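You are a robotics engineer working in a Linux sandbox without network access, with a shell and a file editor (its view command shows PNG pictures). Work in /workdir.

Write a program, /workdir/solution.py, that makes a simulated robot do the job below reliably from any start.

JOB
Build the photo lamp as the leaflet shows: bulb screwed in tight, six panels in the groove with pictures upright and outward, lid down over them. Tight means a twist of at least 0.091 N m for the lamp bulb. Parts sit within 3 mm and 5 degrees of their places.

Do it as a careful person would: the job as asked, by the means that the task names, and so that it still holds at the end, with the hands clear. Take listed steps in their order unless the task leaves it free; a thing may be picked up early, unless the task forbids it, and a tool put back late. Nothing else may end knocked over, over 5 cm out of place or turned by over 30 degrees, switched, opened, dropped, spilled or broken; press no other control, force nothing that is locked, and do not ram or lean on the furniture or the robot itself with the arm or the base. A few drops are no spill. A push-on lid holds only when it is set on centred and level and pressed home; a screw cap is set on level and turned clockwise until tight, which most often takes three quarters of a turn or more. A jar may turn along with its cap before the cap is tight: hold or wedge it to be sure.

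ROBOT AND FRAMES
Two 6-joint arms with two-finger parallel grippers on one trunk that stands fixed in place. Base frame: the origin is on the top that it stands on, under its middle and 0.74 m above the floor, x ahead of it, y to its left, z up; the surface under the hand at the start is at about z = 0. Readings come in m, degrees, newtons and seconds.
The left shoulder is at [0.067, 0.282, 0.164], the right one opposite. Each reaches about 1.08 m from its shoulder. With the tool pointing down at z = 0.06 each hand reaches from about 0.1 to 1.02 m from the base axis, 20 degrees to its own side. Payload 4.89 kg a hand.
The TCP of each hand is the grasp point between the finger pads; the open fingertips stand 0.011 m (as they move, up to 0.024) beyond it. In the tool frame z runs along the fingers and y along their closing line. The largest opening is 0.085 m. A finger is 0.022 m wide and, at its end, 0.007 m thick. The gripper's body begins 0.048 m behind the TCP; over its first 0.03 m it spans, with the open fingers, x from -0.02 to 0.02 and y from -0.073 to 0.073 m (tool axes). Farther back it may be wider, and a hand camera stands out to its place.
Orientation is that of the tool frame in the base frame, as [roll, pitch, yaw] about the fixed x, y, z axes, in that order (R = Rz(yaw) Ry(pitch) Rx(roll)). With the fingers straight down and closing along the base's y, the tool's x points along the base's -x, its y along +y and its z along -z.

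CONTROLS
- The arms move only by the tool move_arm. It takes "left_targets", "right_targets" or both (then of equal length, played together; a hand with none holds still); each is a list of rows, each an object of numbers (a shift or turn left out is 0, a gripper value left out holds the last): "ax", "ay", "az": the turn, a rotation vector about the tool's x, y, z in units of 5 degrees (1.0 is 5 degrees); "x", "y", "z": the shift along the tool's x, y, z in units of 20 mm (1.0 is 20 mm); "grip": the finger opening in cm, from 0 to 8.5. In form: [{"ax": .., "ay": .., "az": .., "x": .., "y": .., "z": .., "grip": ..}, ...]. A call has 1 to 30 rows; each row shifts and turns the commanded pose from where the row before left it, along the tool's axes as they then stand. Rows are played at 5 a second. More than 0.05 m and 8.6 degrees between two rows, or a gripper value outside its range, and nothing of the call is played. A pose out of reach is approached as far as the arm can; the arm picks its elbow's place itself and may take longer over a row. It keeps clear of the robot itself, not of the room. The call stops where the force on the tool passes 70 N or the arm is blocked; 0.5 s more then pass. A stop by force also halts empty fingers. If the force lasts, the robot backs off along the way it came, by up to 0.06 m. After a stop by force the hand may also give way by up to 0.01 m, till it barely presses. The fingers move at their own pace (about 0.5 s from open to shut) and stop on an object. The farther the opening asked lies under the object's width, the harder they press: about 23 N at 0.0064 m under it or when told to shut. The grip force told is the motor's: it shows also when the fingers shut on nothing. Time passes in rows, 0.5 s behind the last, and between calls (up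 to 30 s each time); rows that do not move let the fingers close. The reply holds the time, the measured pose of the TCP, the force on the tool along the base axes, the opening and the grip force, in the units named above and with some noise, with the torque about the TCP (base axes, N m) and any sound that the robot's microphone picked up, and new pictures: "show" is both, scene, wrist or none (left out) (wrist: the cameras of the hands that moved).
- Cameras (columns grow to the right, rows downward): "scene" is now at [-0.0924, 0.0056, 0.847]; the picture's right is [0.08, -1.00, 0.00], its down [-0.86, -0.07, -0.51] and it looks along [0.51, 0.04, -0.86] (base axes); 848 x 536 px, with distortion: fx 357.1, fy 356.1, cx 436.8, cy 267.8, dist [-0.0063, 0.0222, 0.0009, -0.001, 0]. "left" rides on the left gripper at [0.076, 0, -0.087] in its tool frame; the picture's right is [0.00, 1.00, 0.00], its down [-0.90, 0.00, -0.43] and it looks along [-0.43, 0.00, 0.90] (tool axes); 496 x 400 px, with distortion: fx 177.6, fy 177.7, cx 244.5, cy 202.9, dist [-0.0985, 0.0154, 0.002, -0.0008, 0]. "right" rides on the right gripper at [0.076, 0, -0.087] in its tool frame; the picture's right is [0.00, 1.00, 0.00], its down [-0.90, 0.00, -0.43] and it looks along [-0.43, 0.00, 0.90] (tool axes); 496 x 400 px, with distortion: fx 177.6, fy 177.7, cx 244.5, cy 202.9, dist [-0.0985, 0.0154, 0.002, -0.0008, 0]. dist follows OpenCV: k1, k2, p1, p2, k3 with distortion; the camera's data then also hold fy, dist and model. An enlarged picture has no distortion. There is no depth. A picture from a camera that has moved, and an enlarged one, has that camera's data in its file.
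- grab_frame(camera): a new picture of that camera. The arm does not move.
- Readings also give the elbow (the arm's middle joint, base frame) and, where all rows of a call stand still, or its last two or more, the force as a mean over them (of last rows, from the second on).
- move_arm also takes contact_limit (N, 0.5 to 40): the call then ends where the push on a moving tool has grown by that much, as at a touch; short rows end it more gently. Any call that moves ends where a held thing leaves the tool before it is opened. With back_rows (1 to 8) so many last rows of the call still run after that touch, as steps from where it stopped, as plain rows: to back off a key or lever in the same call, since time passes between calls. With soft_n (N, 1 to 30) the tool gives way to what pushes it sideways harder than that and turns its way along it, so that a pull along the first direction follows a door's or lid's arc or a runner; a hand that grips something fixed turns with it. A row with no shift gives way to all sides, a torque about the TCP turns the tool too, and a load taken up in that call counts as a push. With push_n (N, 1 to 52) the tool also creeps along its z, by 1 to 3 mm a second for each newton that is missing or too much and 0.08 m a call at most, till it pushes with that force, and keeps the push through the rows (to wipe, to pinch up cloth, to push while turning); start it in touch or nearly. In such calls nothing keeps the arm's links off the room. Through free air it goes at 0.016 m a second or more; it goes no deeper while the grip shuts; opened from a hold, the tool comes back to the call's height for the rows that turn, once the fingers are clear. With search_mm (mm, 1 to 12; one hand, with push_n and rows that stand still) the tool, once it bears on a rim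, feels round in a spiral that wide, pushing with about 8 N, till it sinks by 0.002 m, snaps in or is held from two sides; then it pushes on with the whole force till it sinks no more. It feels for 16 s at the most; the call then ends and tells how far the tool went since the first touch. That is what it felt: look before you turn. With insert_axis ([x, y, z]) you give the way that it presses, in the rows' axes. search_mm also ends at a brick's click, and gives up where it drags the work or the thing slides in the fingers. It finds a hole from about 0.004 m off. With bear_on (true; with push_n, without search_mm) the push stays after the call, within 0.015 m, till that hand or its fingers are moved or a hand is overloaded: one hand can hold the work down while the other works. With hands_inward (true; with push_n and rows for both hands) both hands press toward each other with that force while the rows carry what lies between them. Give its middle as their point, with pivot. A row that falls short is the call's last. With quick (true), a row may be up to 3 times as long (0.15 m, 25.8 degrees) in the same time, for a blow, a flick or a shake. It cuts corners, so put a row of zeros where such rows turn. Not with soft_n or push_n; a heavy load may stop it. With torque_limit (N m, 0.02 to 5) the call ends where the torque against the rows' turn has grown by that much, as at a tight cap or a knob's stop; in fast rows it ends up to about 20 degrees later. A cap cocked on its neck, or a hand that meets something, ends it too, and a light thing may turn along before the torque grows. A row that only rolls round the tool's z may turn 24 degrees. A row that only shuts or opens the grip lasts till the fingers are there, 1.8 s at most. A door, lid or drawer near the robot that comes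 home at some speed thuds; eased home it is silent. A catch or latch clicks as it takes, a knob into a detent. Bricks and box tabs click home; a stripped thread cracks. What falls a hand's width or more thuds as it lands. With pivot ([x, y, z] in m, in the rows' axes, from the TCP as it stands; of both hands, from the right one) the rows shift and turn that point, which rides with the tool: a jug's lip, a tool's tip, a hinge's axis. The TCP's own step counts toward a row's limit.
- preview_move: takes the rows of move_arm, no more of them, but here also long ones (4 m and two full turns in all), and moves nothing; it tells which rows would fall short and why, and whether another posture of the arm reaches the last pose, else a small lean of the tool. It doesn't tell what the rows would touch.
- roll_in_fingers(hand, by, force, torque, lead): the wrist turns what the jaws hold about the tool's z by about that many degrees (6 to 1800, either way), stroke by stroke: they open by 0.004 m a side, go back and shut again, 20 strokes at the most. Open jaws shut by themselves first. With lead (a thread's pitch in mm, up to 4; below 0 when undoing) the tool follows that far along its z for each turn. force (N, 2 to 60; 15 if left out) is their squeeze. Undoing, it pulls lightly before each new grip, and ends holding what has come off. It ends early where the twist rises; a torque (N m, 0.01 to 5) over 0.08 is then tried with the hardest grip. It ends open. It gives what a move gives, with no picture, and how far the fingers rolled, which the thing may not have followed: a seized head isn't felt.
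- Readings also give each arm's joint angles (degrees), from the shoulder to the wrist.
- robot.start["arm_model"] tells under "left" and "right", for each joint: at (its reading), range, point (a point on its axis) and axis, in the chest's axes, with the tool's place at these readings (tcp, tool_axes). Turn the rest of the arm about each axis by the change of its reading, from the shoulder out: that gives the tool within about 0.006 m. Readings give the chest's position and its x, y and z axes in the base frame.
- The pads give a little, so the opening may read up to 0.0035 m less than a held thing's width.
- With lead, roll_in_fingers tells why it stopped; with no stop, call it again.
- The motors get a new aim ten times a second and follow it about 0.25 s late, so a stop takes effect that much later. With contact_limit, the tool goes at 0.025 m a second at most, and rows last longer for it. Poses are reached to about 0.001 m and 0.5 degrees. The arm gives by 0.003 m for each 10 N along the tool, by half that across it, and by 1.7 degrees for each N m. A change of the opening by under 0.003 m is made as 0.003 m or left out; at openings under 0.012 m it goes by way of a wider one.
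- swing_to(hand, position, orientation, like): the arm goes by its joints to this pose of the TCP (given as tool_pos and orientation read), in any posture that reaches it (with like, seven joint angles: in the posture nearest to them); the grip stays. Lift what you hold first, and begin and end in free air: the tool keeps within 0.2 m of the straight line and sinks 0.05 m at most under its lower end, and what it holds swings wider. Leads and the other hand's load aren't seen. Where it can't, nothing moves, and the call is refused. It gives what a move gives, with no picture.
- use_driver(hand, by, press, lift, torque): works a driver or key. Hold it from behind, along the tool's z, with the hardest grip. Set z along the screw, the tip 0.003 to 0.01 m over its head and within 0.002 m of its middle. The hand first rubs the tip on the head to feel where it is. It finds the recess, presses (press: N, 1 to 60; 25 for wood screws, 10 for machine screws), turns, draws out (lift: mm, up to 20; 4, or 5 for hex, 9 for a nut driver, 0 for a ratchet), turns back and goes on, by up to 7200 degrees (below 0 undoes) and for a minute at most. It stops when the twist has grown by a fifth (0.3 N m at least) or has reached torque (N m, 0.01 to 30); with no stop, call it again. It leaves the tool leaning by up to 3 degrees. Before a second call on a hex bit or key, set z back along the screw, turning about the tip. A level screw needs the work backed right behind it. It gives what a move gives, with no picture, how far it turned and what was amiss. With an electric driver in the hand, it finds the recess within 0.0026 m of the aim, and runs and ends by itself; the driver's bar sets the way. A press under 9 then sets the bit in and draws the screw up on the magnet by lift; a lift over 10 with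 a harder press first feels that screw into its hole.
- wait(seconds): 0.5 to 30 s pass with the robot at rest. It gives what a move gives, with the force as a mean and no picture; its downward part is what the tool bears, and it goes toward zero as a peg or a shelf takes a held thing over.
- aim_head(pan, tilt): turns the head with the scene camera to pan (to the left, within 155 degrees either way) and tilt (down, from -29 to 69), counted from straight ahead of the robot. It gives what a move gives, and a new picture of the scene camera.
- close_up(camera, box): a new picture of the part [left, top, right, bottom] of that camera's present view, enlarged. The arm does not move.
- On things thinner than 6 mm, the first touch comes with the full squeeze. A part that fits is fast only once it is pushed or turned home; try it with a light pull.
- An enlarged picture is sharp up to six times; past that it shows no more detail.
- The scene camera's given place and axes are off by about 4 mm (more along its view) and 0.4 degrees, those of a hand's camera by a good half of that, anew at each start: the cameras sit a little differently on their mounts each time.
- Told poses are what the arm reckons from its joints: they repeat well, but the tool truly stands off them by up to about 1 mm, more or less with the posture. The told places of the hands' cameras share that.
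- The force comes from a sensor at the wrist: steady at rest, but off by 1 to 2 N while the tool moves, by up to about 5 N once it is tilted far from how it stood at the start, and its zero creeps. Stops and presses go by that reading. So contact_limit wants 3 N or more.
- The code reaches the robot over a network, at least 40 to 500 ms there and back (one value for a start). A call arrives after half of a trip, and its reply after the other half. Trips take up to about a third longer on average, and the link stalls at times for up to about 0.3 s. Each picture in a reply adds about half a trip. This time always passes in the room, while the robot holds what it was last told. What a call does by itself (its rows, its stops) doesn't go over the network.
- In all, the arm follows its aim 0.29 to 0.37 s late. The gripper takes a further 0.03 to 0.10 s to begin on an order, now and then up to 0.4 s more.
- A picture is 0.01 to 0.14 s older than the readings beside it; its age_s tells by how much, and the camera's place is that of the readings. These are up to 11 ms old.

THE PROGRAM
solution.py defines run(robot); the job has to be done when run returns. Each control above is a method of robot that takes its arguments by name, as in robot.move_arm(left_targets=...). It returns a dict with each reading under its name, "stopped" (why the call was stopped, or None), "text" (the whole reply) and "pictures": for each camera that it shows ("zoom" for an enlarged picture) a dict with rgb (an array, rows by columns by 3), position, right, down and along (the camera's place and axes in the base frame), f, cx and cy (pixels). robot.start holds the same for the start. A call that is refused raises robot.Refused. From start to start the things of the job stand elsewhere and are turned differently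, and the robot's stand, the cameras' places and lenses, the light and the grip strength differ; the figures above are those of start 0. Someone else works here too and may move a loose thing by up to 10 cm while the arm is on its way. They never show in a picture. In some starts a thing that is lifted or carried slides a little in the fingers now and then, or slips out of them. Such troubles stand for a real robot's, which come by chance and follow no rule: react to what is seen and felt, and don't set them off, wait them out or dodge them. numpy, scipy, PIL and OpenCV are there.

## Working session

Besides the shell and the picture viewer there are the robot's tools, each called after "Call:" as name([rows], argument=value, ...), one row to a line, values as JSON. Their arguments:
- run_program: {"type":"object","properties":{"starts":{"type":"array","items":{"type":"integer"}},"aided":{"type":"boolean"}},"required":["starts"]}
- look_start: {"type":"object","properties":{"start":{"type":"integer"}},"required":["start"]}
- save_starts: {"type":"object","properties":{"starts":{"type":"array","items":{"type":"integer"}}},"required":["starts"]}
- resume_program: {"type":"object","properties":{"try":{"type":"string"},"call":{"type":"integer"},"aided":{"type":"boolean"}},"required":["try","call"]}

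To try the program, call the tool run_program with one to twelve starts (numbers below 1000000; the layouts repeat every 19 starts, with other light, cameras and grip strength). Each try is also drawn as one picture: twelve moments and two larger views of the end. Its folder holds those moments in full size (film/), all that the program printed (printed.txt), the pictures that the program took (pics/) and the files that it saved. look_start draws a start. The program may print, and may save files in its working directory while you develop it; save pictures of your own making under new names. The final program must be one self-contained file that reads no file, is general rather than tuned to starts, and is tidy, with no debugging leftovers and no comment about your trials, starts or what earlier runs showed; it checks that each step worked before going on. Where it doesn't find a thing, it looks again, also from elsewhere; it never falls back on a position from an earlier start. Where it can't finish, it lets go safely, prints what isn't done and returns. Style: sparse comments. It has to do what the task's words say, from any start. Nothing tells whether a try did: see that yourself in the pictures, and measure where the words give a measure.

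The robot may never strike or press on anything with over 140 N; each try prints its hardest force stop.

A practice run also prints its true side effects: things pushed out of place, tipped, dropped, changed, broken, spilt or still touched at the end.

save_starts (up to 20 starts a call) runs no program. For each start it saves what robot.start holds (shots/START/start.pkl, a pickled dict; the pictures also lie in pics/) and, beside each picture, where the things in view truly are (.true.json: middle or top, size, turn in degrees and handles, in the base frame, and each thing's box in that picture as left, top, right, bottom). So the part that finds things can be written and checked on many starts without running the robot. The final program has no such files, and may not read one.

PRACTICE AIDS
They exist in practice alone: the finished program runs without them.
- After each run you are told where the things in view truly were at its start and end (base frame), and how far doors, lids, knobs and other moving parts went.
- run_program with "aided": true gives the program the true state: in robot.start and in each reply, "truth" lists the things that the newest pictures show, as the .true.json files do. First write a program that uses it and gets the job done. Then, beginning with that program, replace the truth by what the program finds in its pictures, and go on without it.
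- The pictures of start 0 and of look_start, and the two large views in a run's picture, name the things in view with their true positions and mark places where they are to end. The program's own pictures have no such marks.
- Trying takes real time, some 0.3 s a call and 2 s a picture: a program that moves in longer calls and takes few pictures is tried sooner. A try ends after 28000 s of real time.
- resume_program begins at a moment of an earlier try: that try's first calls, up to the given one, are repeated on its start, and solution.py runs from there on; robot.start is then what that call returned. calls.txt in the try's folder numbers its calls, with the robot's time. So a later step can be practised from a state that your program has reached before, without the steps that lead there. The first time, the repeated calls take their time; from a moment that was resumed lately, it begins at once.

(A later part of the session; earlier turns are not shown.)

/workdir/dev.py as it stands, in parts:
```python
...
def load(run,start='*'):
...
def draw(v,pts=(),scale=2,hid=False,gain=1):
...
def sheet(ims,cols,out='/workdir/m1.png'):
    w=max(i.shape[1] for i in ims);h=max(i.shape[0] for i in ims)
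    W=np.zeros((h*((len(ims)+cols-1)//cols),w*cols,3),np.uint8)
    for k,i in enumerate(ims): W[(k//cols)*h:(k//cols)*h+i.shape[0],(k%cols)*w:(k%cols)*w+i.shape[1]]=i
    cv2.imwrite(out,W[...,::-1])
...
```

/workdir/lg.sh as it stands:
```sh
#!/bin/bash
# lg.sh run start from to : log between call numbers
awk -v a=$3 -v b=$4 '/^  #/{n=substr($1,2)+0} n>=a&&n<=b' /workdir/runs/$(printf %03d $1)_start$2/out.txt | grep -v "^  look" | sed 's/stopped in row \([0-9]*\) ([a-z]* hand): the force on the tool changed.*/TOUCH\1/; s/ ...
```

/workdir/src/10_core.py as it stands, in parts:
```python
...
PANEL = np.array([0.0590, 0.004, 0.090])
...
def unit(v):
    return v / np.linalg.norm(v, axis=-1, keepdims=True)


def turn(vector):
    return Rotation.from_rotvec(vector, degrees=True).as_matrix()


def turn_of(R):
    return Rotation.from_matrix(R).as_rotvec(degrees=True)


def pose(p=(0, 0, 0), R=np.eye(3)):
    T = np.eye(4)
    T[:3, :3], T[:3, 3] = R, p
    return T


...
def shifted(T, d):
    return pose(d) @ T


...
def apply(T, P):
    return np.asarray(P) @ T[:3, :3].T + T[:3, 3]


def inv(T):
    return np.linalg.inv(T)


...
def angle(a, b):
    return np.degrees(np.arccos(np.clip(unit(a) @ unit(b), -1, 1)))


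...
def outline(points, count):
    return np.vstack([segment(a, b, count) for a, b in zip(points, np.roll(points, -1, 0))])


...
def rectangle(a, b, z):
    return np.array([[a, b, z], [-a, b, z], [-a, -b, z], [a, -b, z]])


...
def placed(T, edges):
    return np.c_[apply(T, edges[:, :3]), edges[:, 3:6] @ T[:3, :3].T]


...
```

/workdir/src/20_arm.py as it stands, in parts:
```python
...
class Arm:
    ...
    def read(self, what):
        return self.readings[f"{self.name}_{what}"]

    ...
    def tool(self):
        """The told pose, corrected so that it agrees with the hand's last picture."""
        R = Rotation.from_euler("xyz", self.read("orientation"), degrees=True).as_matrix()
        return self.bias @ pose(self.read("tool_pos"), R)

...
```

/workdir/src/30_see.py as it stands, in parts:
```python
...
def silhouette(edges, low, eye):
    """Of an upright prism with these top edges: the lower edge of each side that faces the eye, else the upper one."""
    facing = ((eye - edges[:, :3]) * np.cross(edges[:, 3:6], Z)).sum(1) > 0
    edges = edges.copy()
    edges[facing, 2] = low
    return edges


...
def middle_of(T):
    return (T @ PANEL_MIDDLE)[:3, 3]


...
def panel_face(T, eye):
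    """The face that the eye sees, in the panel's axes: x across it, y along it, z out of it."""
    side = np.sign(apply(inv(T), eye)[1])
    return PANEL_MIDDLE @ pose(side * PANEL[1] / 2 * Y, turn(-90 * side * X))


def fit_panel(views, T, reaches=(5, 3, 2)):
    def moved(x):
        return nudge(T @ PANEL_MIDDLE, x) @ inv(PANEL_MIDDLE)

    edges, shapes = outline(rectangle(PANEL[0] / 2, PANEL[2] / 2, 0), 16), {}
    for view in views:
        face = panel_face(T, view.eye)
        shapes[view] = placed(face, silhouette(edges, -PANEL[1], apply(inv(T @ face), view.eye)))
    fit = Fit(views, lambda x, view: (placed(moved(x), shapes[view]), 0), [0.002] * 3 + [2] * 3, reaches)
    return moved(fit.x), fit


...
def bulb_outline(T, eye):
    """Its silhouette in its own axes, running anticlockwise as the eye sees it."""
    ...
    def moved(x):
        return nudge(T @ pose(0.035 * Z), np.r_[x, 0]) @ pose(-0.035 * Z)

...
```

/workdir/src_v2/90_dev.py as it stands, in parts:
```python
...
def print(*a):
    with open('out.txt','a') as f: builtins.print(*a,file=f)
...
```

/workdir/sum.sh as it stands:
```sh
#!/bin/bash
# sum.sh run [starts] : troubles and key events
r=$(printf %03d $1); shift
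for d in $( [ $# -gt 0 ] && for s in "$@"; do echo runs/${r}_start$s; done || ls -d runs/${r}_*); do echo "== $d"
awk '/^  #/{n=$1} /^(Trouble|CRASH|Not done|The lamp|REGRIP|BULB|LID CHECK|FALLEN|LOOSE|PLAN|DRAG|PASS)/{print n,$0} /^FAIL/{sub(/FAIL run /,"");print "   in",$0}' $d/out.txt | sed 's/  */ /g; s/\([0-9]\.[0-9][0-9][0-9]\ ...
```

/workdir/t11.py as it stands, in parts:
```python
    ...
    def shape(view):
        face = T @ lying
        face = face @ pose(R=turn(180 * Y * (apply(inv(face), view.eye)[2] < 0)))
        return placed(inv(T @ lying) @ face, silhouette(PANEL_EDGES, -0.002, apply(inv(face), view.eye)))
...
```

```bash
cd /workdir; ./lg.sh 28 13 150 180 200; echo; N=60 ./sum.sh 28 5 | grep -v "^in" | cut -c1-120
```

```text
 #152 go l [0.3395,-0.0202,0.1892] err [1. 0.6 0.2] [0.2 0.4 -0.] F [-0.1,0.2,0.2] T 0.03 w 0.0851 0.2 
LOOSE 0.4988 [0.3189 0.0131 0.0619] [0.0531 -0.997 0.0571] [-0.2179 0.0442 0.975] 0.7031 135
reading 0.49 2.0 0.35
reading -0.35 -3.2 0.02
reading 0.09 -4.0 0.47
PLAN left 0.004 [0. 0. 0.064] [0.2179 -0.0442 -0.975] False
 #156 go l [0.3022,0.0172,0.1682] err [0.4 0.4 0.1] [0.1 0.1 0.1] F [0.0,0.1,0.4] T 0.03 w 0.0171 0.0 
 #157 go l [0.3013,0.017,0.1388] err [-0. 0.6 0.7] [0.3 0.1 0.2] F [-0.3,0.0,-0.3] T 0.02 w 0.0171 0.0 
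 #158 go l [0.3111,0.0143,0.0942] err [-0.5 0.1 0.6] [0.3 0.2 0.3] F [-0.3,0.3,0.0] T 0.01 w 0.0171 0.1 
 #159 go l [0.3152,0.0144,0.0779] err [-0.5 0.4 0.8] [0.4 0.3 0.3] F [-0.2,0.1,0.0] T 0.02 w 0.0171 0.1 
loose grasp [0.0459 -0.3082 1.7747] [-0.2,0.1,0.0]
 #160 grip l [0.315,0.014,0.078] err [-0.7 -0. 0.9] [0.3 0.3 0.] F [0.0,0.2,-0.2] T 0.02 w 0.0039 31.6 
 #161 go l [0.3154,0.0146,0.2129] err [-0.4 0.6 0.8] [0.4 0.3 0.] F [-0.4,0.0,-0.8] T 0.01 w 0.0039 31.1 
 #162 go l [0.2998,-0.0495,0.1802] err [-0.4 0.3 1.] [0.1 0.1 -0.1] F [1.1,1.5,0.8] T -0.19 w 0.0039 31.4 
 #163 go r [0.2992,-0.1603,0.2168] err [-0.2 -1.2 0.4] [0.1 0. -0.3] F [3.6,-1.2,0.4] T 0.48 w 0.0848 0.1 
held loose [0.1892 9.6438 3.5907] [2.921 0.137 -0.9371] 0.7656 49
reading 0.36 1.4 0.96
 #166 go r [0.4995,-0.2894,0.4395] err [-0.3 -0.2 0.] [-0.2 0.2 0.1] F [0.3,0.1,0.0] T -0.01 w 0.0848 0.0 
 #167 go l [0.3215,0.0173,0.1909] err [-0.4 -0.6 0.5] [0.2 0.3 0.2] F [-0.3,-0.3,-0.7] T 0.02 w 0.0039 31.6 
base [-0.0714 -0.3764] 2.7040 0.9206 174
 #170 go l [0.3221,0.0184,0.1827] err [0.1 0.2 0.6] [0.2 0.6 0.2] F [-0.3,0.2,-0.3] T 0.02 w 0.0039 31.1 
REGRIP
 #171 go l [0.3222,0.0183,0.2032] err [0.2 0.1 1.1] [0.2 0.6 0.2] F [-0.4,0.1,-0.6] T 0.01 w 0.0039 31.0 
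 #172 go l [0.3208,0.0223,0.2027] err [-0.3 -0.2 0.6] [0.1 0.5 0.3] F [-0.4,0.1,-0.7] T 0.01 w 0.0039 30.4 
 #174 go l [0.3209,0.0235,0.0901] err [-0.8 0.7 2.1] [-0. 0.4 0.3] F [-0.2,0.2,-0.5] T 0.02 w 0.0039 31.0 
 #175 go l [0.3208,0.0234,0.0792] err [-0.9 0.6 1.7] [-0. 0.4 0.3] F [-0.1,0.0,0.0] T 0.02 w 0.0039 30.7 
stands -8.3115 [-0.3963 0.7859 -3.4756]
Trouble with panel 1 of 6: the panel does not find the base's rim
FAIL run fit_a_panel seat_panel regrip_panel
 #180 go l [0.3203,0.024,0.1385] err [-0.5 0.7 -0.7] [0. 0. -0.] F [-0.2,0.2,-1.0] T 0.01 w 0.0039 31.4 
CHECKPOINT 180 panel 1 of 6

== runs/028_start5
#33 BULB right neck 0.0
#45 Trouble with the bulb: something is in the way of the fingers at the bulb
#51 BULB right ends 0.0
#159 FALLEN ('panel', 0) [0.250 0.137 0.195]
#163 Trouble with panel 1 of 6: the panel slipped out of the fingers
#184 LOOSE 0.393 [0.262 0.226 0.031] [0.621 0.008 0.783] [-0.006 -0.999 0.015] 0.603 67
#223 LOOSE 0.515 [0.261 0.226 0.032] [0.669 0.022 0.742] [ 0.010 -0.999 0.020] 0.815 75
#262 LOOSE 0.461 [0.263 0.226 0.028 ] [ 0.666 -0.018 0.745] [-0.008 -0.999 -0.016] 0.894 85
#278 FALLEN ('panel', 2) [0.247 0.011 0.149]
#280 Trouble with panel 3 of 6: the panel slipped out of the fingers
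#302 LOOSE 0.584 [0.261 0.226 0.030] [ 0.660 -0.02 0.750] [0.009 0.999 0.018] 0.714 85
#311 LOOSE 0.571 [0.274 0.118 0.036] [-0.529 0.000 0.848] [0.005 1. 0.003] 0.582 78
#320 Trouble with panel 3 of 6: the fingers missed the panel
#344 LOOSE 0.915 [0.257 0.226 0.032] [ 0.420 -0.021 0.907] [ 0.006 -0.999 -0.026] 0.479 92
#353 LOOSE 0.571 [0.272 0.118 0.033] [-0.674 0.026 0.738 ] [ 0.018 0.999 -0.019] 0.735 89
#372 LOOSE 0.912 [0.257 0.226 0.033] [ 0.425 -0.022 0.904] [-0.003 0.999 0.026] 0.484 93
#390 LOOSE 0.914 [0.257 0.226 0.032] [ 0.422 -0.024 0.906] [ 0.005 -0.999 -0.029] 0.479 92
#408 LOOSE 0.912 [0.257 0.226 0.032] [ 0.422 -0.020 0.906] [-0.005 0.999 0.024] 0.479 92
#428 LOOSE 0.911 [0.257 0.226 0.033] [0.435 0.013 0.899] [-0.007 -0.999 0.019] 0.484 93
#456 LOOSE 0.908 [0.257 0.226 0.032] [ 0.417 -0.010 0.908] [-0.002 -0.999 -0.011 ] 0.494 95
#495 Trouble with panel 3 of 6: the fingers missed the panel
#518 LOOSE 0.901 [0.276 0.118 0.033] [-0.422 -0.056 0.904] [-0.026 -0.996 -0.074 ] 0.453 87
#527 LOOSE 0.911 [0.258 0.226 0.033] [ 0.427 -0.021 0.903] [-0.002 0.999 0.025] 0.520 100
#545 LOOSE 0.903 [0.275 0.118 0.032] [-0.421 -0.012 0.906] [-0.011 -0.999 -0.019] 0.536 103
#554 LOOSE 0.167 [0.250 0.226 0.057] [-0.920 0.012 -0.390] [-0.390 -0.008 0.920] 0.796 43
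#573 LOOSE 0.158 [0.284 0.125 0.057] [ 0.929 -0.001 -0.368] [ 0.368 -0.004 0.929] 0.730 38
#573 PLAN right 0.059 [ 0. -0.011 0.064] [-0.602 0.014 -0.798] False
#599 Trouble with panel 3 of 6: can't make out the panel's picture
#624 Trouble with panel 3 of 6: can't make out the panel's picture
#649 Trouble with panel 3 of 6: can't make out the panel's picture
#679 Trouble with panel 3 of 6: can't make out the panel's picture
#705 PASS left [0. 0. 0.026] [-0. 0. 1.]
#717 PASS right [0. 0.01 0.045] [ 0. -1. 0.]
#729 PASS left [0. 0. 0.064] [ 0.207 0. -0.978]
#743 REGRIP
#778 LOOSE 0.980 [0.258 0.227 0.024] [0.254 0.006 0.967 ] [-0.006 -0.999 0.008] 0.609 117
#787 LOOSE 0.905 [0.281 0.116 0.043] [-0.467 -0.199 0.861] [-0.175 -0.933 -0.311] 0.352 66
#807 LOOSE 0.908 [0.281 0.117 0.044] [-0.489 -0.240 0.838 ] [-0.217 -0.896 -0.385] 0.327 61
#826 LOOSE 0.906 [0.280 0.117 0.042] [-0.480 -0.231 0.845] [0.206 0.907 0.366] 0.315 59
#844 LOOSE 0.907 [0.280 0.117 0.043] [-0.468 -0.216 0.856] [0.191 0.921 0.337] 0.294 55
#863 LOOSE 0.907 [0.28 0.117 0.042] [-0.489 -0.224 0.842] [0.202 0.910 0.360] 0.320 60
#872 LOOSE 0.905 [0.279 0.117 0.042] [-0.483 -0.223 0.846] [-0.191 -0.916 -0.351] 0.290 54
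#890 LOOSE 0.909 [0.280 0.117 0.043] [-0.486 -0.236 0.841] [-0.210 -0.902 -0.375 ] 0.258 48
#919 LOOSE 0.907 [0.280 0.116 0.043] [-0.484 -0.221 0.846] [-0.201 -0.913 -0.353] 0.310 58
#950 LOOSE 0.908 [0.280 0.117 0.042] [-0.479 -0.230 0.846] [-0.201 -0.910 -0.361] 0.283 53
#970 LOOSE 0.907 [0.280 0.117 0.044] [-0.502 -0.231 0.832] [-0.212 -0.900 -0.379] 0.301 56
#970 PLAN right 0.059 [-0.001 0.002 0.092] [ 0.004 0.700 -0.713] False
#976 Trouble with panel 4 of 6: something is in the way of the fingers at the panel
#998 LOOSE 0.981 [0.254 0.228 0.023] [ 0.255 -0.008 0.966] [-0.032 -0.999 0. ] 0.656 126
#1007 LOOSE 0.901 [0.274 0.116 0.043] [-0.471 -0.195 0.859] [-0.212 -0.921 -0.326] 0.304 57
```

```bash
cd /workdir
awk '/^  #/{n=$1} /^  look/{l=$2} /^(LOOSE|search|PLAN)/{print n,l,$0}' runs/028_start5/out.txt | sed 's/  */ /g; s/\([0-9]\.[0-9][0-9][0-9]\)[0-9]*/\1/g' | cut -c1-130 | sed -n '1,24p'; ./lg.sh 28 5 311 322 160; ls runs/028_start5 | head -30
```

```text
#175 36 search [0.250 0.137 0. ] 3 0.523 [0.261 0.227 0.029]
#184 39 LOOSE 0.393 [0.262 0.226 0.031] [0.621 0.008 0.783] [-0.006 -0.999 0.015] 0.603 67
#214 45 search [0.262 0.226 0. ] 3 0.593 [0.260 0.227 0.030]
#223 48 LOOSE 0.515 [0.261 0.226 0.032] [0.669 0.022 0.742] [ 0.010 -0.999 0.020] 0.815 75
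#252 54 search [0.261 0.226 0. ] 3 0.560 [0.259 0.226 0.027]
#262 57 LOOSE 0.461 [0.263 0.226 0.028 ] [ 0.666 -0.018 0.745] [-0.008 -0.999 -0.016] 0.894 85
#293 65 search [0.263 0.226 0. ] 3 0.671 [0.257 0.227 0.027]
#302 68 LOOSE 0.584 [0.261 0.226 0.030] [ 0.660 -0.02 0.750] [0.009 0.999 0.018] 0.714 85
#302 68 search [0.263 0.226 0. ] 3 0.613 [0.277 0.119 0.028]
#311 71 LOOSE 0.571 [0.274 0.118 0.036] [-0.529 0.000 0.848] [0.005 1. 0.003] 0.582 78
#334 77 search [0.261 0.226 0. ] 3 1.000 [0.254 0.227 0.032]
#344 80 LOOSE 0.915 [0.257 0.226 0.032] [ 0.420 -0.021 0.907] [ 0.006 -0.999 -0.026] 0.479 92
#344 80 search [0.261 0.226 0. ] 3 0.614 [0.276 0.119 0.024]
#353 83 LOOSE 0.571 [0.272 0.118 0.033] [-0.674 0.026 0.738 ] [ 0.018 0.999 -0.019] 0.735 89
#353 83 search [0.261 0.226 0. ] 3 0.202 [0.493 0.141 0.055]
#363 86 search [0.274 0.118 0. ] 3 0.906 [0.256 0.226 0.034]
#372 89 LOOSE 0.912 [0.257 0.226 0.033] [ 0.425 -0.022 0.904] [-0.003 0.999 0.026] 0.484 93
#372 89 search [0.274 0.118 0. ] 3 0.062 [0.255 0.217 0.064]
#381 92 search [0.238 0.224 0. ] 3 0.959 [0.256 0.227 0.033]
#390 95 LOOSE 0.914 [0.257 0.226 0.032] [ 0.422 -0.024 0.906] [ 0.005 -0.999 -0.029] 0.479 92
#390 95 search [0.238 0.224 0. ] 3 0.037 [0.232 0.224 0.065]
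#399 98 search [0.239 0.175 0. ] 3 0.935 [0.256 0.225 0.033]
#408 101 LOOSE 0.912 [0.257 0.226 0.032] [ 0.422 -0.020 0.906] [-0.005 0.999 0.024] 0.479 92
#408 101 search [0.239 0.175 0. ] 3 0.040 [0.256 0.220 0.062]
 #311 go l [0.2397,0.1085,0.19] err [0.5 -0.2 0.8] [0.2 -0.1 -0.1] F [1.6,0.3,-0.7] T 0.01 w 0.0848 0.0 
LOOSE 0.5711 [0.2741 0.1188 0.0366] [-0.5292 0.0001 0.8485] [0.0055 1. 0.0033] 0.5820 78
reading 0.33 1.6 0.6
reading 0.34 3.4 0.7
reading 0.13 0.6 0.98
PANEL 2 left 4 [0. 180. 0.]
 #314 go l [0.2399,0.2258,0.1421] err [-0.2 0.2 1.4] [-0.2 -0.2 -0.2] F [1.5,0.3,-0.7] T 0.02 w 0.0249 0.0 
board [0.2392 0.1755] -0.2096 0.7948 124
 #317 go l [0.2402,0.2258,0.1327] err [0.7 0.7 1.7] [0.3 -0.4 -0.1] F [1.8,0.0,-0.2] T 0.03 w 0.0249 0.1 
 #318 go l [0.2401,0.2255,0.0715] err [1.1 0.8 1.] [0.2 -0.5 0.2] F [1.7,-0.3,-0.6] T 0.03 w 0.0249 0.1 
 #319 grip l [0.2402,0.2255,0.0733] err [1.2 0.8 2.8] [0.1 -0.6 -0.1] F [1.3,-0.2,4.5] T 0.09 w 0.0081 31.7 
 #320 grip l [0.2401,0.2255,0.0737] err [1.1 0.8 3.2] [0.1 -0.8 -0.] F [1.4,0.3,-0.8] T 0.02 w 0.0176 0.1 
Trouble with panel 3 of 6: the fingers missed the panel
FAIL run fit_a_panel pick_panel close_on
calls.txt
film
film.png
out.txt
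pics
printed.txt
solution.py
state0.pkl
state1255.pkl
state1323.pkl
state1456.pkl
state150.pkl
state1552.pkl
state1616.pkl
state168.pkl
state1759.pkl
state207.pkl
state245.pkl
state286.pkl
state31.pkl
state326.pkl
state50.pkl
state501.pkl
state606.pkl
state631.pkl
state656.pkl
state687.pkl
state762.pkl
state981.pkl
views.pkl
```

```bash
cd /workdir; cat > t14.py <<'E'
from dev import *
V=load(28,5)
ims=[draw(V[i],scale=1,hid=True) for i in (37,38,39,78,79,80)]
ims=[cv2.resize(i,(520,int(520*i.shape[0]/i.shape[1]))) for i in ims]
sheet(ims,3)
E
python t14.py
```

```text
(no output)
```

View /workdir/m1.png

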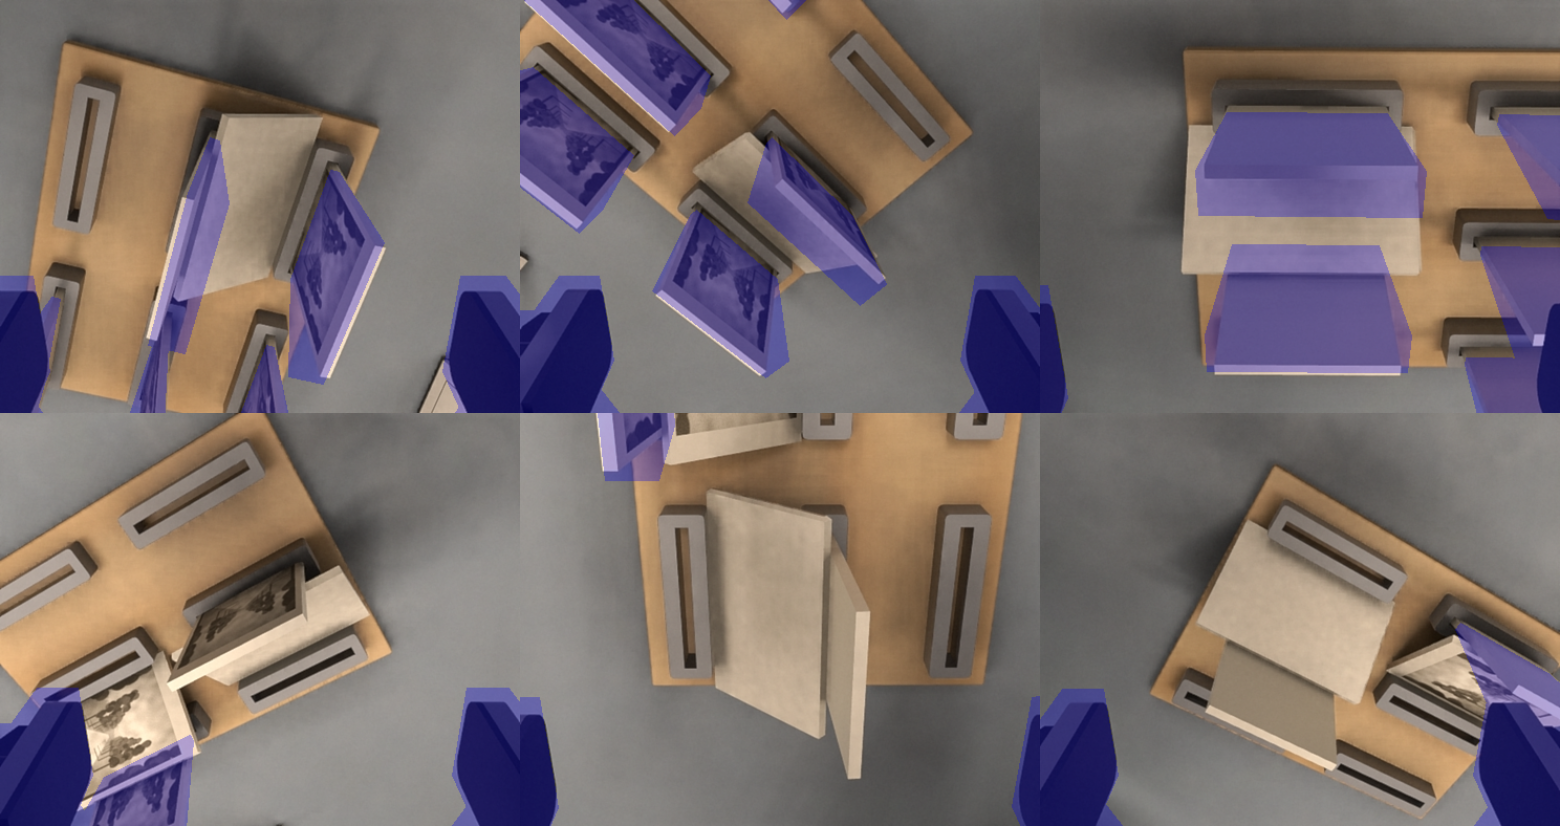

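```bash
cd /workdir; N=200 ./sum.sh 28 5 | grep -v "^in" | grep -v LOOSE | cut -c1-120 | sed -n '17,60p'; ./lg.sh 28 5 573 600 150 | grep -v " go "; grep "bulb near" runs/028_start12/out.txt; grep -A1 "bulb fit" runs/028_start12/out.txt | grep fit; ./lg.sh 28 3 66 72 170
```

```text
#717 PASS right [0. 0.01 0.045] [ 0. -1. 0.]
#729 PASS left [0. 0. 0.064] [ 0.207 0. -0.978]
#743 REGRIP
#970 PLAN right 0.059 [-0.001 0.002 0.092] [ 0.004 0.700 -0.713] False
#976 Trouble with panel 4 of 6: something is in the way of the fingers at the panel
#1141 DRAG right [-0.007 0.044 0. ] 0 0
#1205 PLAN right 0.059 [-0. 0.011 0.075 ] [-0.011 -0.071 -0.997] False
#1222 PASS left [0. 0. 0.064] [ 0. 0. -1.]
#1236 REGRIP
#1308 PLAN right 0.059 [-0.002 -0.002 0.088] [-0.019 -0.465 -0.884] False
#1318 Trouble with panel 5 of 6: the fingers missed the panel
#1442 PLAN left 0.059 [ 0. -0.010 0.034] [ 0.707 -0.016 -0.706] False
#1451 Trouble with panel 5 of 6: the fingers missed the panel
#1537 PLAN left 0.004 [0. 0. 0.064] [ 0.028 0.002 -0.999] False
#1544 FALLEN ('panel', 4) [0.295 0.166 0.164]
#1546 Trouble with panel 5 of 6: the panel slipped out of the fingers
#1578 PLAN left 0.004 [0. 0. 0.026] [ 0.089 0.020 -0.995] False
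#1597 REGRIP
#1651 DRAG left [0.045 0. 0. ] 0 0
#1684 DRAG left [ 0.022 -0.039 0. ] 0 0
#1709 PLAN right 0.059 [-0. 0.01 0.045] [-0.011 0.013 -0.999] False
#1726 PASS left [0. 0. 0.064] [ 0. 0. -1.]
#1740 REGRIP
#1867 LID CHECK [-1.754 0.134 0.830] [-0.818 -2.070 0.145 ] 0.688
#1870 The lamp is built.
LOOSE 0.1583 [0.2846 0.1255 0.0574] [0.9296 -0.0018 -0.3685] [0.3684 -0.0042 0.9296] 0.7307 38
reading 0.28 2.8 0.72
reading 0.02 -4.0 0.36
reading 0.0 -4.0 0.0
PLAN right 0.059 [0. -0.0113 0.0645] [-0.6021 0.0149 -0.7983] False
loose grasp [0.0578 0.1135 2.2774] [0.3,0.8,1.4]
 #581 grip r [0.2533,0.2263,0.0779] err [-1. -0.7 -2.3] [-0.2 -0. -0.1] F [0.2,0.2,3.9] T 0.04 w 0.0591 32.1 
held loose [-0.8125 8.5469 -7.3055] [-2.6519 0.5358 0.4988] 0.5937 38
reading 0.11 -2.4 0.91
held loose [3.7072 5.9345 -0.2283] [2.4094 -2.96 -4.8215] 0.5312 34
reading 0.27 -2.2 0.93
held loose [-1.5421 -0.4855 2.9965] [-0.8707 1.4951 0.5831] 0.5937 38
reading 0.4 3.8 0.99
held loose [-1.0351 0.4952 -4.4856] [1.9344 0.4976 -3.8269] 0.5937 38
reading 0.28 -1.4 0.99
Trouble with panel 3 of 6: can't make out the panel's picture
FAIL run fit_a_panel read_held_panel
bulb near [ 0.2923 -0.214   0.0065] 0.8340786688909636 [ 0.3247 -0.1937  0.0235] [-0.8574 -0.5142  0.0225]
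bulb near [ 0.3023 -0.2322  0.0083] 0.8597185979658909 [ 0.3345 -0.2103  0.0234] [-0.8596 -0.5105  0.0213]
bulb fit [ 0.0015  0.0004  0.0001  0.2028 -0.5598] 0.8709677419354839 [ 0.2965 -0.2111  0.0227] [-0.8589 -0.511   0.0323]
bulb fit [ 0.0001  0.     -0.0001  0.0124 -0.502 ] 0.43548387096774194 [ 0.2965 -0.2111  0.0227] [-0.8588 -0.5107  0.041 ]
bulb fit [ 0.0013  0.0009  0.0001 -0.0314 -0.5098] 0.8709677419354839 [ 0.3065 -0.228   0.0228] [-0.8592 -0.5108  0.0301]
bulb fit [ 0.0002 -0.0001 -0.0001 -0.0542 -0.3729] 0.8306451612903226 [ 0.3065 -0.2279  0.0225] [-0.8585 -0.5115  0.0366]
 #69 go l [0.2996,-0.0754,0.1312] err [1.1 1.3 0.3] [0. -0.3 0.1] F [-0.6,-0.7,-0.5] T 0.01 w 0.0257 27.0 
 #70 go l [0.2995,-0.0765,0.1109] err [0.7 1. -0.4] [0.1 -0. -0.1] F [-0.7,-0.6,-0.2] T 0.01 w 0.0257 27.0 
 #71 go l [0.2992,-0.0774,0.0963] err [0.1 -0.2 -0.1] [0.3 -0. -0.2] F [-2.3,0.3,0.6] T 0.03 w 0.0257 27.0 
tip [-0.6185 -0.9738 -7.7262]
Trouble with the bulb: the bulb does not enter the socket
FAIL run fit_the_bulb start_thread
```

```bash
cd /workdir; awk '/^  #/{n=$1} /^  look/{l=$2} /^(held loose)/{print n,l,$0}' runs/028_start5/out.txt | sed 's/  */ /g; s/\([0-9]\.[0-9]\)[0-9]*/\1/g' | cut -c1-130 | sed -n '1,22p'; grep "held bulb" runs/028_start3/out.txt;  ./lg.sh 28 3 72 86 170 | grep -v " go "
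```

```text
#584 153 held loose [-0.8 8.5 -7.3] [-2.6 0.5 0.4] 0.5 38
#589 154 held loose [ 3.7 5.9 -0.2] [ 2.4 -2.9 -4.8] 0.5 34
#594 155 held loose [-1.5 -0.4 2.9] [-0.8 1.4 0.5] 0.5 38
#599 156 held loose [-1.0 0.4 -4.4] [ 1.9 0.4 -3.8] 0.5 38
#609 159 held loose [-0.4 -0.9 1.0] [0.3 1.3 4.8] 0.5 34
#614 160 held loose [ 1.5 1.5 -4.8] [-0.7 -1.9 0.1] 0.5 34
#619 161 held loose [0.6 0.8 1.9] [ 2.2 0.1 -1.2] 0.5 35
#624 162 held loose [-1.9 1.2 2.1] [ 1.5 0.7 -1.7] 0.5 36
#634 165 held loose [0.3 1.0 1.1] [2.6 0.7 3.1] 0.5 33
#639 166 held loose [ 0.6 -0.1 -1.5] [-2.1 -0.6 0.9] 0.5 36
#644 167 held loose [-0.9 11.9 -5.2] [-1.7 -0.8 -4.0] 0.5 35
#649 168 held loose [-1.0 -6.6 -1.6] [-4.5 0.7 0.0] 0.3 22
#659 171 held loose [ 0.0 -0.3 -1.3] [-1.1 0.7 -6.0] 0.3 25
#664 172 held loose [-1.2 -2.1 -0.1] [-4.2 1.2 5.7] 0.5 37
#669 173 held loose [0.8 4.9 5.1] [ 6.9 -1.3 -3.4] 0.7 45
#674 174 held loose [ 0.0 -0.6 0.3] [ 3.4 0.7 -4.0] 0.5 35
#679 175 held loose [ 0.8 -2.4 -0.5] [1.9 2.0 0.2] 0.3 23
#690 178 held loose [-0.5 1.4 -1.8] [-3.1 0.8 2.6] 0.3 23
#695 179 held loose [-0.9 -1.3 -5.1] [-2.8 1.2 7.9] 0.6 39
#700 180 held loose [ 1.8 -2.5 2.1] [ 0.9 -1.6 -4.5] 0.5 34
#705 182 held loose [-2.3 7.0 -4.9] [ 0.2 -0.7 -0.3] 0.2 32
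#717 184 held loose [-2.3 0.7 15.5] [1.7 2.6 3.0] 0.6 59
held bulb [-0.6967 -0.9643 -1.9384] 0.6721311475409836 41
held bulb [ 0.8153 -0.6377  0.0251] 0.6081081081081081 45
held bulb [-2.3351  0.008  -8.1747] 0.5416666666666666 26
held bulb [-1.4355  0.1911  0.3879] 0.3404255319148936 16
CHECKPOINT 76 the bulb
base [-1.4273 -0.3546] -18.7636 0.9539 145
held bulb [-1.4355 0.1911 0.3879] 0.3404 16
tip [-0.3071 -0.3761 -8.0624]
```

```bash
cd /workdir; cat > t14.py <<'E'
from dev import *
V=load(28,5)
ims=[]
for i in (153,155,160,166):
    v=V[i]
    ims.append(draw(v,scale=1,hid=True))
V=load(28,3)
for i,v in enumerate(V):
    if v.held is not None and i<30:
        print(i,v.hand,v.held[:3,3],v.held[:3,2])
        if v.hand=='left': ims.append(draw(v,[(placed(v.tool@v.held,bulb_outline(v.tool@v.held,v.eye)),(255,0,0))],scale=1))
ims=[cv2.resize(i,(390,int(390*i.shape[0]/i.shape[1]))) for i in ims]
sheet(ims[:8],4)
E
python t14.py; ./lg.sh 28 3 50 90 170 | grep -v " go "
```

```text
13 right [0.0233 0.0013 0.013 ] [-1.     -0.0021  0.0044]
15 left [-0.0008 -0.0002  0.0608] [ 0.0076 -0.0029 -1.    ]
17 left [-0.      0.0004  0.0608] [-0.0141 -0.0012 -0.9999]
18 left [-0.      0.0004  0.0608] [-0.0141 -0.0012 -0.9999]
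19 left [-0.0022  0.0004  0.069 ] [ 0.0392  0.0027 -0.9992]
21 left [-0.0022  0.0004  0.069 ] [ 0.0392  0.0027 -0.9992]
22 left [-0.0022  0.0004  0.069 ] [ 0.0392  0.0027 -0.9992]
 #56 grip l [0.2988,-0.0154,0.1959] err [0.8 0.4 -0.4] [0.3 0.2 -0.] F [-0.7,0.3,1.2] T -0.02 w 0.0257 27.0 
 #57 grip r [0.2987,-0.0496,0.1792] err [-0.2 0.1 -0.6] [-0.1 -0. -0.2] F [-1.1,0.9,-1.7] T -0.12 w 0.0394 0.0 
held bulb [0.8153 -0.6377 0.0251] 0.6081 45
base [-0.0081 0.0679] -19.4560 0.9066 136
held bulb [-2.3351 0.008 -8.1747] 0.5416 26
tip [-0.6185 -0.9738 -7.7262]
Trouble with the bulb: the bulb does not enter the socket
FAIL run fit_the_bulb start_thread
CHECKPOINT 76 the bulb
base [-1.4273 -0.3546] -18.7636 0.9539 145
held bulb [-1.4355 0.1911 0.3879] 0.3404 16
tip [-0.3071 -0.3761 -8.0624]
 #87 grip l [0.2979,-0.0778,0.0944] err [-0.1 -0.2 1.3] [0. 0.2 0.1] F [0.0,0.3,0.4] T 0.01 w 0.0394 0.1 
base [0.0201 -0.0829] -18.7225 0.9206 174
```

View /workdir/m1.png

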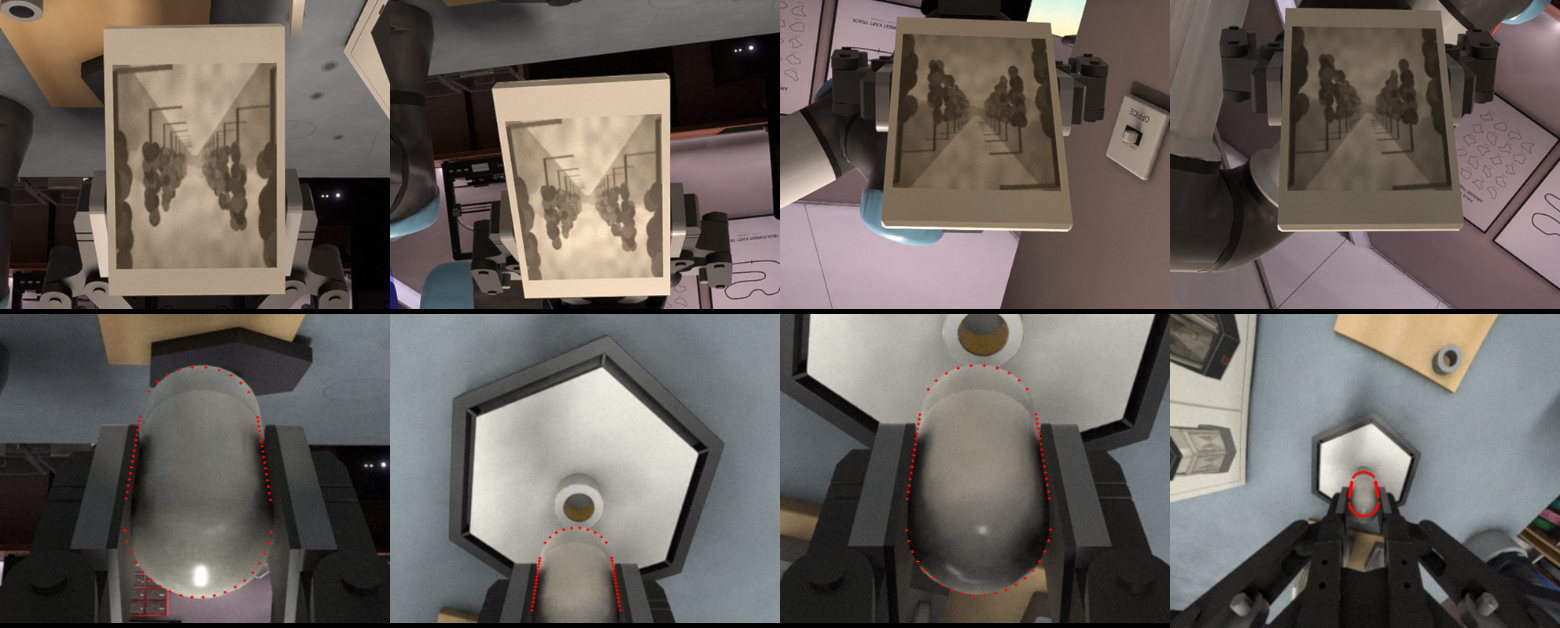

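```bash
cd /workdir; for d in runs/027_* runs/028_* runs/024_*; do echo -n "${d#runs/0} "; grep -E "^(held bulb|tip)" $d/out.txt | tail -3 | sed 's/held bulb//; s/  */ /g; s/\[ /[/g; s/ \]/]/g; s/\(0\.[0-9][0-9]\)[0-9]* \([0-9]*\)$/\1,\2/; s/\([0-9]\.[0-9]\)[0-9]*\([] ]\)/\1\2/g' | tr '\n' ' '; echo; done
```

```text
27_start14  [0.7 -0.7 1.1] 0.71,53  [-3.5 0.2 -3.8] 0.60,25 tip [0.6 -1.4 -0.6] 
27_start15  [0.2 -0.9 -0.0] 0.48,36  [0.6 -0.5 0.2] 0.59,25 tip [-0.0 0.1 1.2] 
27_start19  [-1.0 -0.5 1.4] 0.65,21 tip [-0.4 -0.2 0.6] 
27_start20  [0.2 0.1 -0.6] 0.79,27 tip [0.4 0.0 0.2] 
27_start22  [1.0 0.0 -0.3] 0.46,32  [1.0 -0.0 0.0] 0.64,24 tip [0.0 0.1 -0.4] 
27_start24  [1.5 0.1 -0.2] 0.60,45  [0.2 0.0 0.0] 0.75,27 tip [-0.3 0.1 -1.0] 
27_start26  [-0.0 -0.2 -0.8] 0.58,41  [-0.1 -0.0 -0.4] 0.64,24 tip [-0.8 0.5 0.7] 
27_start31  [-0.2 0.0 -2.5] 0.58,42  [-2.6 0.1 -1.3] 0.67,27 tip [0.1 0.7 -2.8] 
27_start32  [-0.3 -0.2 -0.0] 0.42,33  [-0.4 -0.3 -0.6] 0.60,25 tip [0.2 -0.0 0.8] 
27_start35  [0.0 0.2 0.9] 0.74,53  [-0.2 -0.1 -0.3] 0.75,28 tip [0.3 0.1 0.4] 
27_start36  [0.5 0.8 0.2] 0.52,39  [-0.1 -0.2 -1.1] 0.68,28 tip [-0.3 0.1 0.0] 
27_start37  [0.3 0.0 -0.1] 0.80,59  [0.5 0.0 -7.8] 0.65,29 tip [-0.3 0.6 -1.4] 
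28_start12  [-4.8 -0.5 0.1] 0.57,43  [-0.0 -0.0 0.4] 0.43,18 tip [0.1 -0.4 1.5] 
28_start13  [-0.0 -1.1 -0.0] 0.5 38  [-0.3 -0.9 -1.5] 0.71,30 tip [-0.0 0.4 -0.4] 
28_start3 tip [-0.6 -0.9 -7.7]  [-1.4 0.1 0.3] 0.34,16 tip [-0.3 -0.3 -8.0] 
28_start5  [0.3 -0.7 0.3] 0.52,36  [-0.4 0.2 -0.7] 0.8 28 tip [-0.3 0.1 0.1] 
24_start0  [-0.9 0.7 0.6] 0.75,25 tip [-0.3 0.0 0.0] 
24_start10  [0.3 0.0 1.4] 0.56,41  [0.2 0.0 -0.0] 0.55,20 tip [0.1 0.1 0.6] 
24_start11  [1.3 -1.0 -0.1] 0.63,43  [-0.0 0.1 0.1] 0.82,29 tip [-0.3 1.0 -1.1] 
24_start2  [0.2 -0.3 0.1] 0.43,30  [-0.0 -0.3 -1.0] 0.72,26 tip [-0.2 -0.3 -0.5] 
24_start4  [0.7 -0.7 0.6] 0.66,48  [0.0 -0.1 -0.6] 0.57,23 tip [-0.6 0.1 0.0] 
24_start6  [-0.0 -0.5 -2.8] 0.62,48  [0.0 -0.1 0.6] 0.75,30 tip [-0.2 -0.1 -0.9] 
24_start8  [0.6 0.7 0.1] 0.6 42  [-0.3 -0.0 -1.5] 0.75,28 tip [-0.6 -0.1 -0.6] 
24_start9  [-7.3 -0.4 -0.1] 0.73,55  [-0.1 -0.1 -0.7] 0.56,22 tip [-1.1 -0.0 0.9] 
```

```bash
cd /workdir; python - <<'E'
import re
p='src/30_see.py';s=open(p).read()
s=s.replace('''def fit_panel(views, T, reaches=(5, 3, 2)):''','''def fit_panel(views, T, slack=(0.002, 0.002, 0.002, 2, 2, 2), reaches=(5, 3, 2)):''')
s=s.replace('''(placed(moved(x), shapes[view]), 0), [0.002] * 3 + [2] * 3, reaches)''','''(placed(moved(x), shapes[view]), 0), slack, reaches)''')
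open(p,'w').write(s)
E
cat > t15.py <<'E'
from dev import *
import re
def squared_in_fingers(held,k):
    axis=held[:3,k];goal=np.sign(axis[1])*Y
    held=pose(R=turn(angle(axis,goal)*unit(np.cross(axis,goal)+1e-12)))@held
    return shifted(held,-middle_of(held)[1]*Y)
for st in (3,5,12,13):
    V=load(28,st);txt=open(f'runs/028_start{st}/out.txt').read().split('\n')
    looks=[]
    for l in txt:
        if l.startswith('  look'): looks.append(int(l.split()[1]))
        elif l.startswith('  #') and ' go ' in l: looks=[]
        elif l.startswith('held loose'):
            views=[V[i] for i in looks]
            own=[v for v in V[:looks[-1]+1] if v.held is not None]
            if len(views)==1: continue
            g=views[0];k=int(g.width<.02)
            slack=[0.003,0.0002,0.003,0.3,4,0.3] if k else [0.0003,0.003,0.003,4,0.5,3]
            T0=g.tool@squared_in_fingers(g.held,k)
            for use in (views,views[1:]):
                res=[fit_panel(use,T0@inv(T0)@shifted(T0,d*g.tool[:3,2]+e*g.tool[:3,0]),slack,(12,6,3,2)) for d in (0,.005,.01,.015) for e in (0,.007,-.007)]
                T,f=max(res,key=lambda r:r[1].count)
                D=inv(g.tool@g.held)@T
                print(st,looks,k,len(use),(middle_of(D)-[0,0,.045]).round(4)*1000,turn_of(D[:3,:3]).round(1),round(f.share,2),f.count,'first',res[0][1].count)
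            print('    was',re.sub(r'(\d\.\d)\d+',r'\1',l))
E
python t15.py
```

```text
3 [37, 38] 0 2 [  0.2  -5.2 -14.3] [ 0.3 -1.1 -0. ] 0.54 67 first 56
3 [37, 38] 0 1 [ 0.5 -0.8  8.6] [ 0.8 -0.2  0.8] 0.58 37 first 37
    was held loose [ 0.2 -1.6  2.0] [-1.7 -0.5 -0.0] 0.6 73
3 [39, 40] 1 2 [ 0.5  0.4 -3.5] [0.4 0.3 0.3] 0.94 72 first 72
3 [39, 40] 1 1 [ 0.5  0.6 -3.4] [0.3 0.4 0.1] 1.0 48 first 48
    was held loose [ 0.3  1.7 16.3] [-0.0  0.6 -2.6] 0.5 59
3 [41, 42] 0 2 [-0.2 -6.  -6.6] [ 0.3 -0.2 -6.1] 0.36 42 first 38
3 [41, 42] 0 1 [0.  0.3 3.8] [ 0.2 -0.1  3.1] 0.39 25 first 25
    was held loose [ 0.8 -0.4 -1.1] [ 0.1 -0.2  1.0] 0.3 35
3 [59, 60] 0 2 [ 0.1 -0.2  0.2] [0.6 0.  1.2] 0.55 63 first 63
3 [59, 60] 0 1 [-0.1  0.9  0.8] [2.  0.1 1.1] 0.61 39 first 39
    was held loose [ 0.0 -0.2  0.1] [-0.2 -0.1 -0.1] 0.5 68
5 [181, 182] 0 2 [ 0.6 -3.7 -6.7] [3.9 0.3 4.6] 0.31 37 first 34
5 [181, 182] 0 1 [  0.1   2.8 -10.4] [-4.5  1.4  2.6] 0.42 27 first 14
    was held loose [-2.3  7.0 -4.9] [ 0.2 -0.7 -0.3] 0.2 32
5 [183, 184] 1 2 [ 0.1 -3.8  5.6] [1.7 2.6 2. ] 0.7 64 first 42
5 [183, 184] 1 1 [ 0.1 -4.   5.6] [1.5 2.6 1.1] 0.58 37 first 18
    was held loose [-2.3  0.7 15.5] [1.7 2.6 3.0] 0.6 59
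5 [185, 186] 0 2 [ 2.  -4.6 -0.3] [ 0.2 -0.3 -1.6] 0.71 83 first 58
5 [185, 186] 0 1 [ 1.8 -4.6  3.2] [ 0.2  0.  -1.6] 0.75 48 first 23
    was held loose [ 0.8 -0.3  0.9 ] [ 0.2 -0.2 -1.3] 0.4 55
5 [327, 328] 0 2 [-0.6 -1.3  3.5] [-0.7 -0.1 -1.3] 0.68 81 first 69
5 [327, 328] 0 1 [-0.5 -1.  -5. ] [-0.7 -0.3 -1.9] 0.59 38 first 38
    was held loose [-0.3 -1.4  0.2] [-0.5 -0.1 -1.7] 0.5 70
5 [461, 462] 0 2 [-0.3  0.8 -0. ] [-0.3 -0.7 -0.5] 0.6 70 first 70
5 [461, 462] 0 1 [-0.7  0.2  2.1] [-1.  -0.5 -0.4] 0.86 55 first 51
    was held loose [-1.0  2.7   0.0] [1.4 0.0 0.8] 0.5 63
12 [37, 38] 0 2 [ 0.7 -0.3 -0.2] [-0.7  0.3  0.5] 0.67 80 first 80
12 [37, 38] 0 1 [-0.  -0.7  0.8] [-1.1  0.9  0.2] 0.73 47 first 47
    was held loose [ 0.4  -0.7 -0.2] [-0.6  0.3  0.5] 0.6 79
```

```bash
cd /workdir; cat > t14.py <<'E'
from dev import *
ims=[]
for st,ii in ((3,(37,39,41)),(5,(181,185)),(12,(37,))):
  V=load(28,st)
  for i in ii:
    g=V[i];T=g.tool@g.held
    for v in V[i:i+2]:
        face=panel_face(T,v.eye)
        E=placed(T@face,silhouette(outline(rectangle(PANEL[0]/2,PANEL[2]/2,0),16),-PANEL[1],apply(inv(T@face),v.eye)))
        ims.append(draw(v,[(E,(255,0,0))],scale=1,hid=True))
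ims=[cv2.resize(i,(390,int(390*i.shape[0]/i.shape[1]))) for i in ims]
sheet(ims,4)
E
python t14.py
```

```text
(no output)
```

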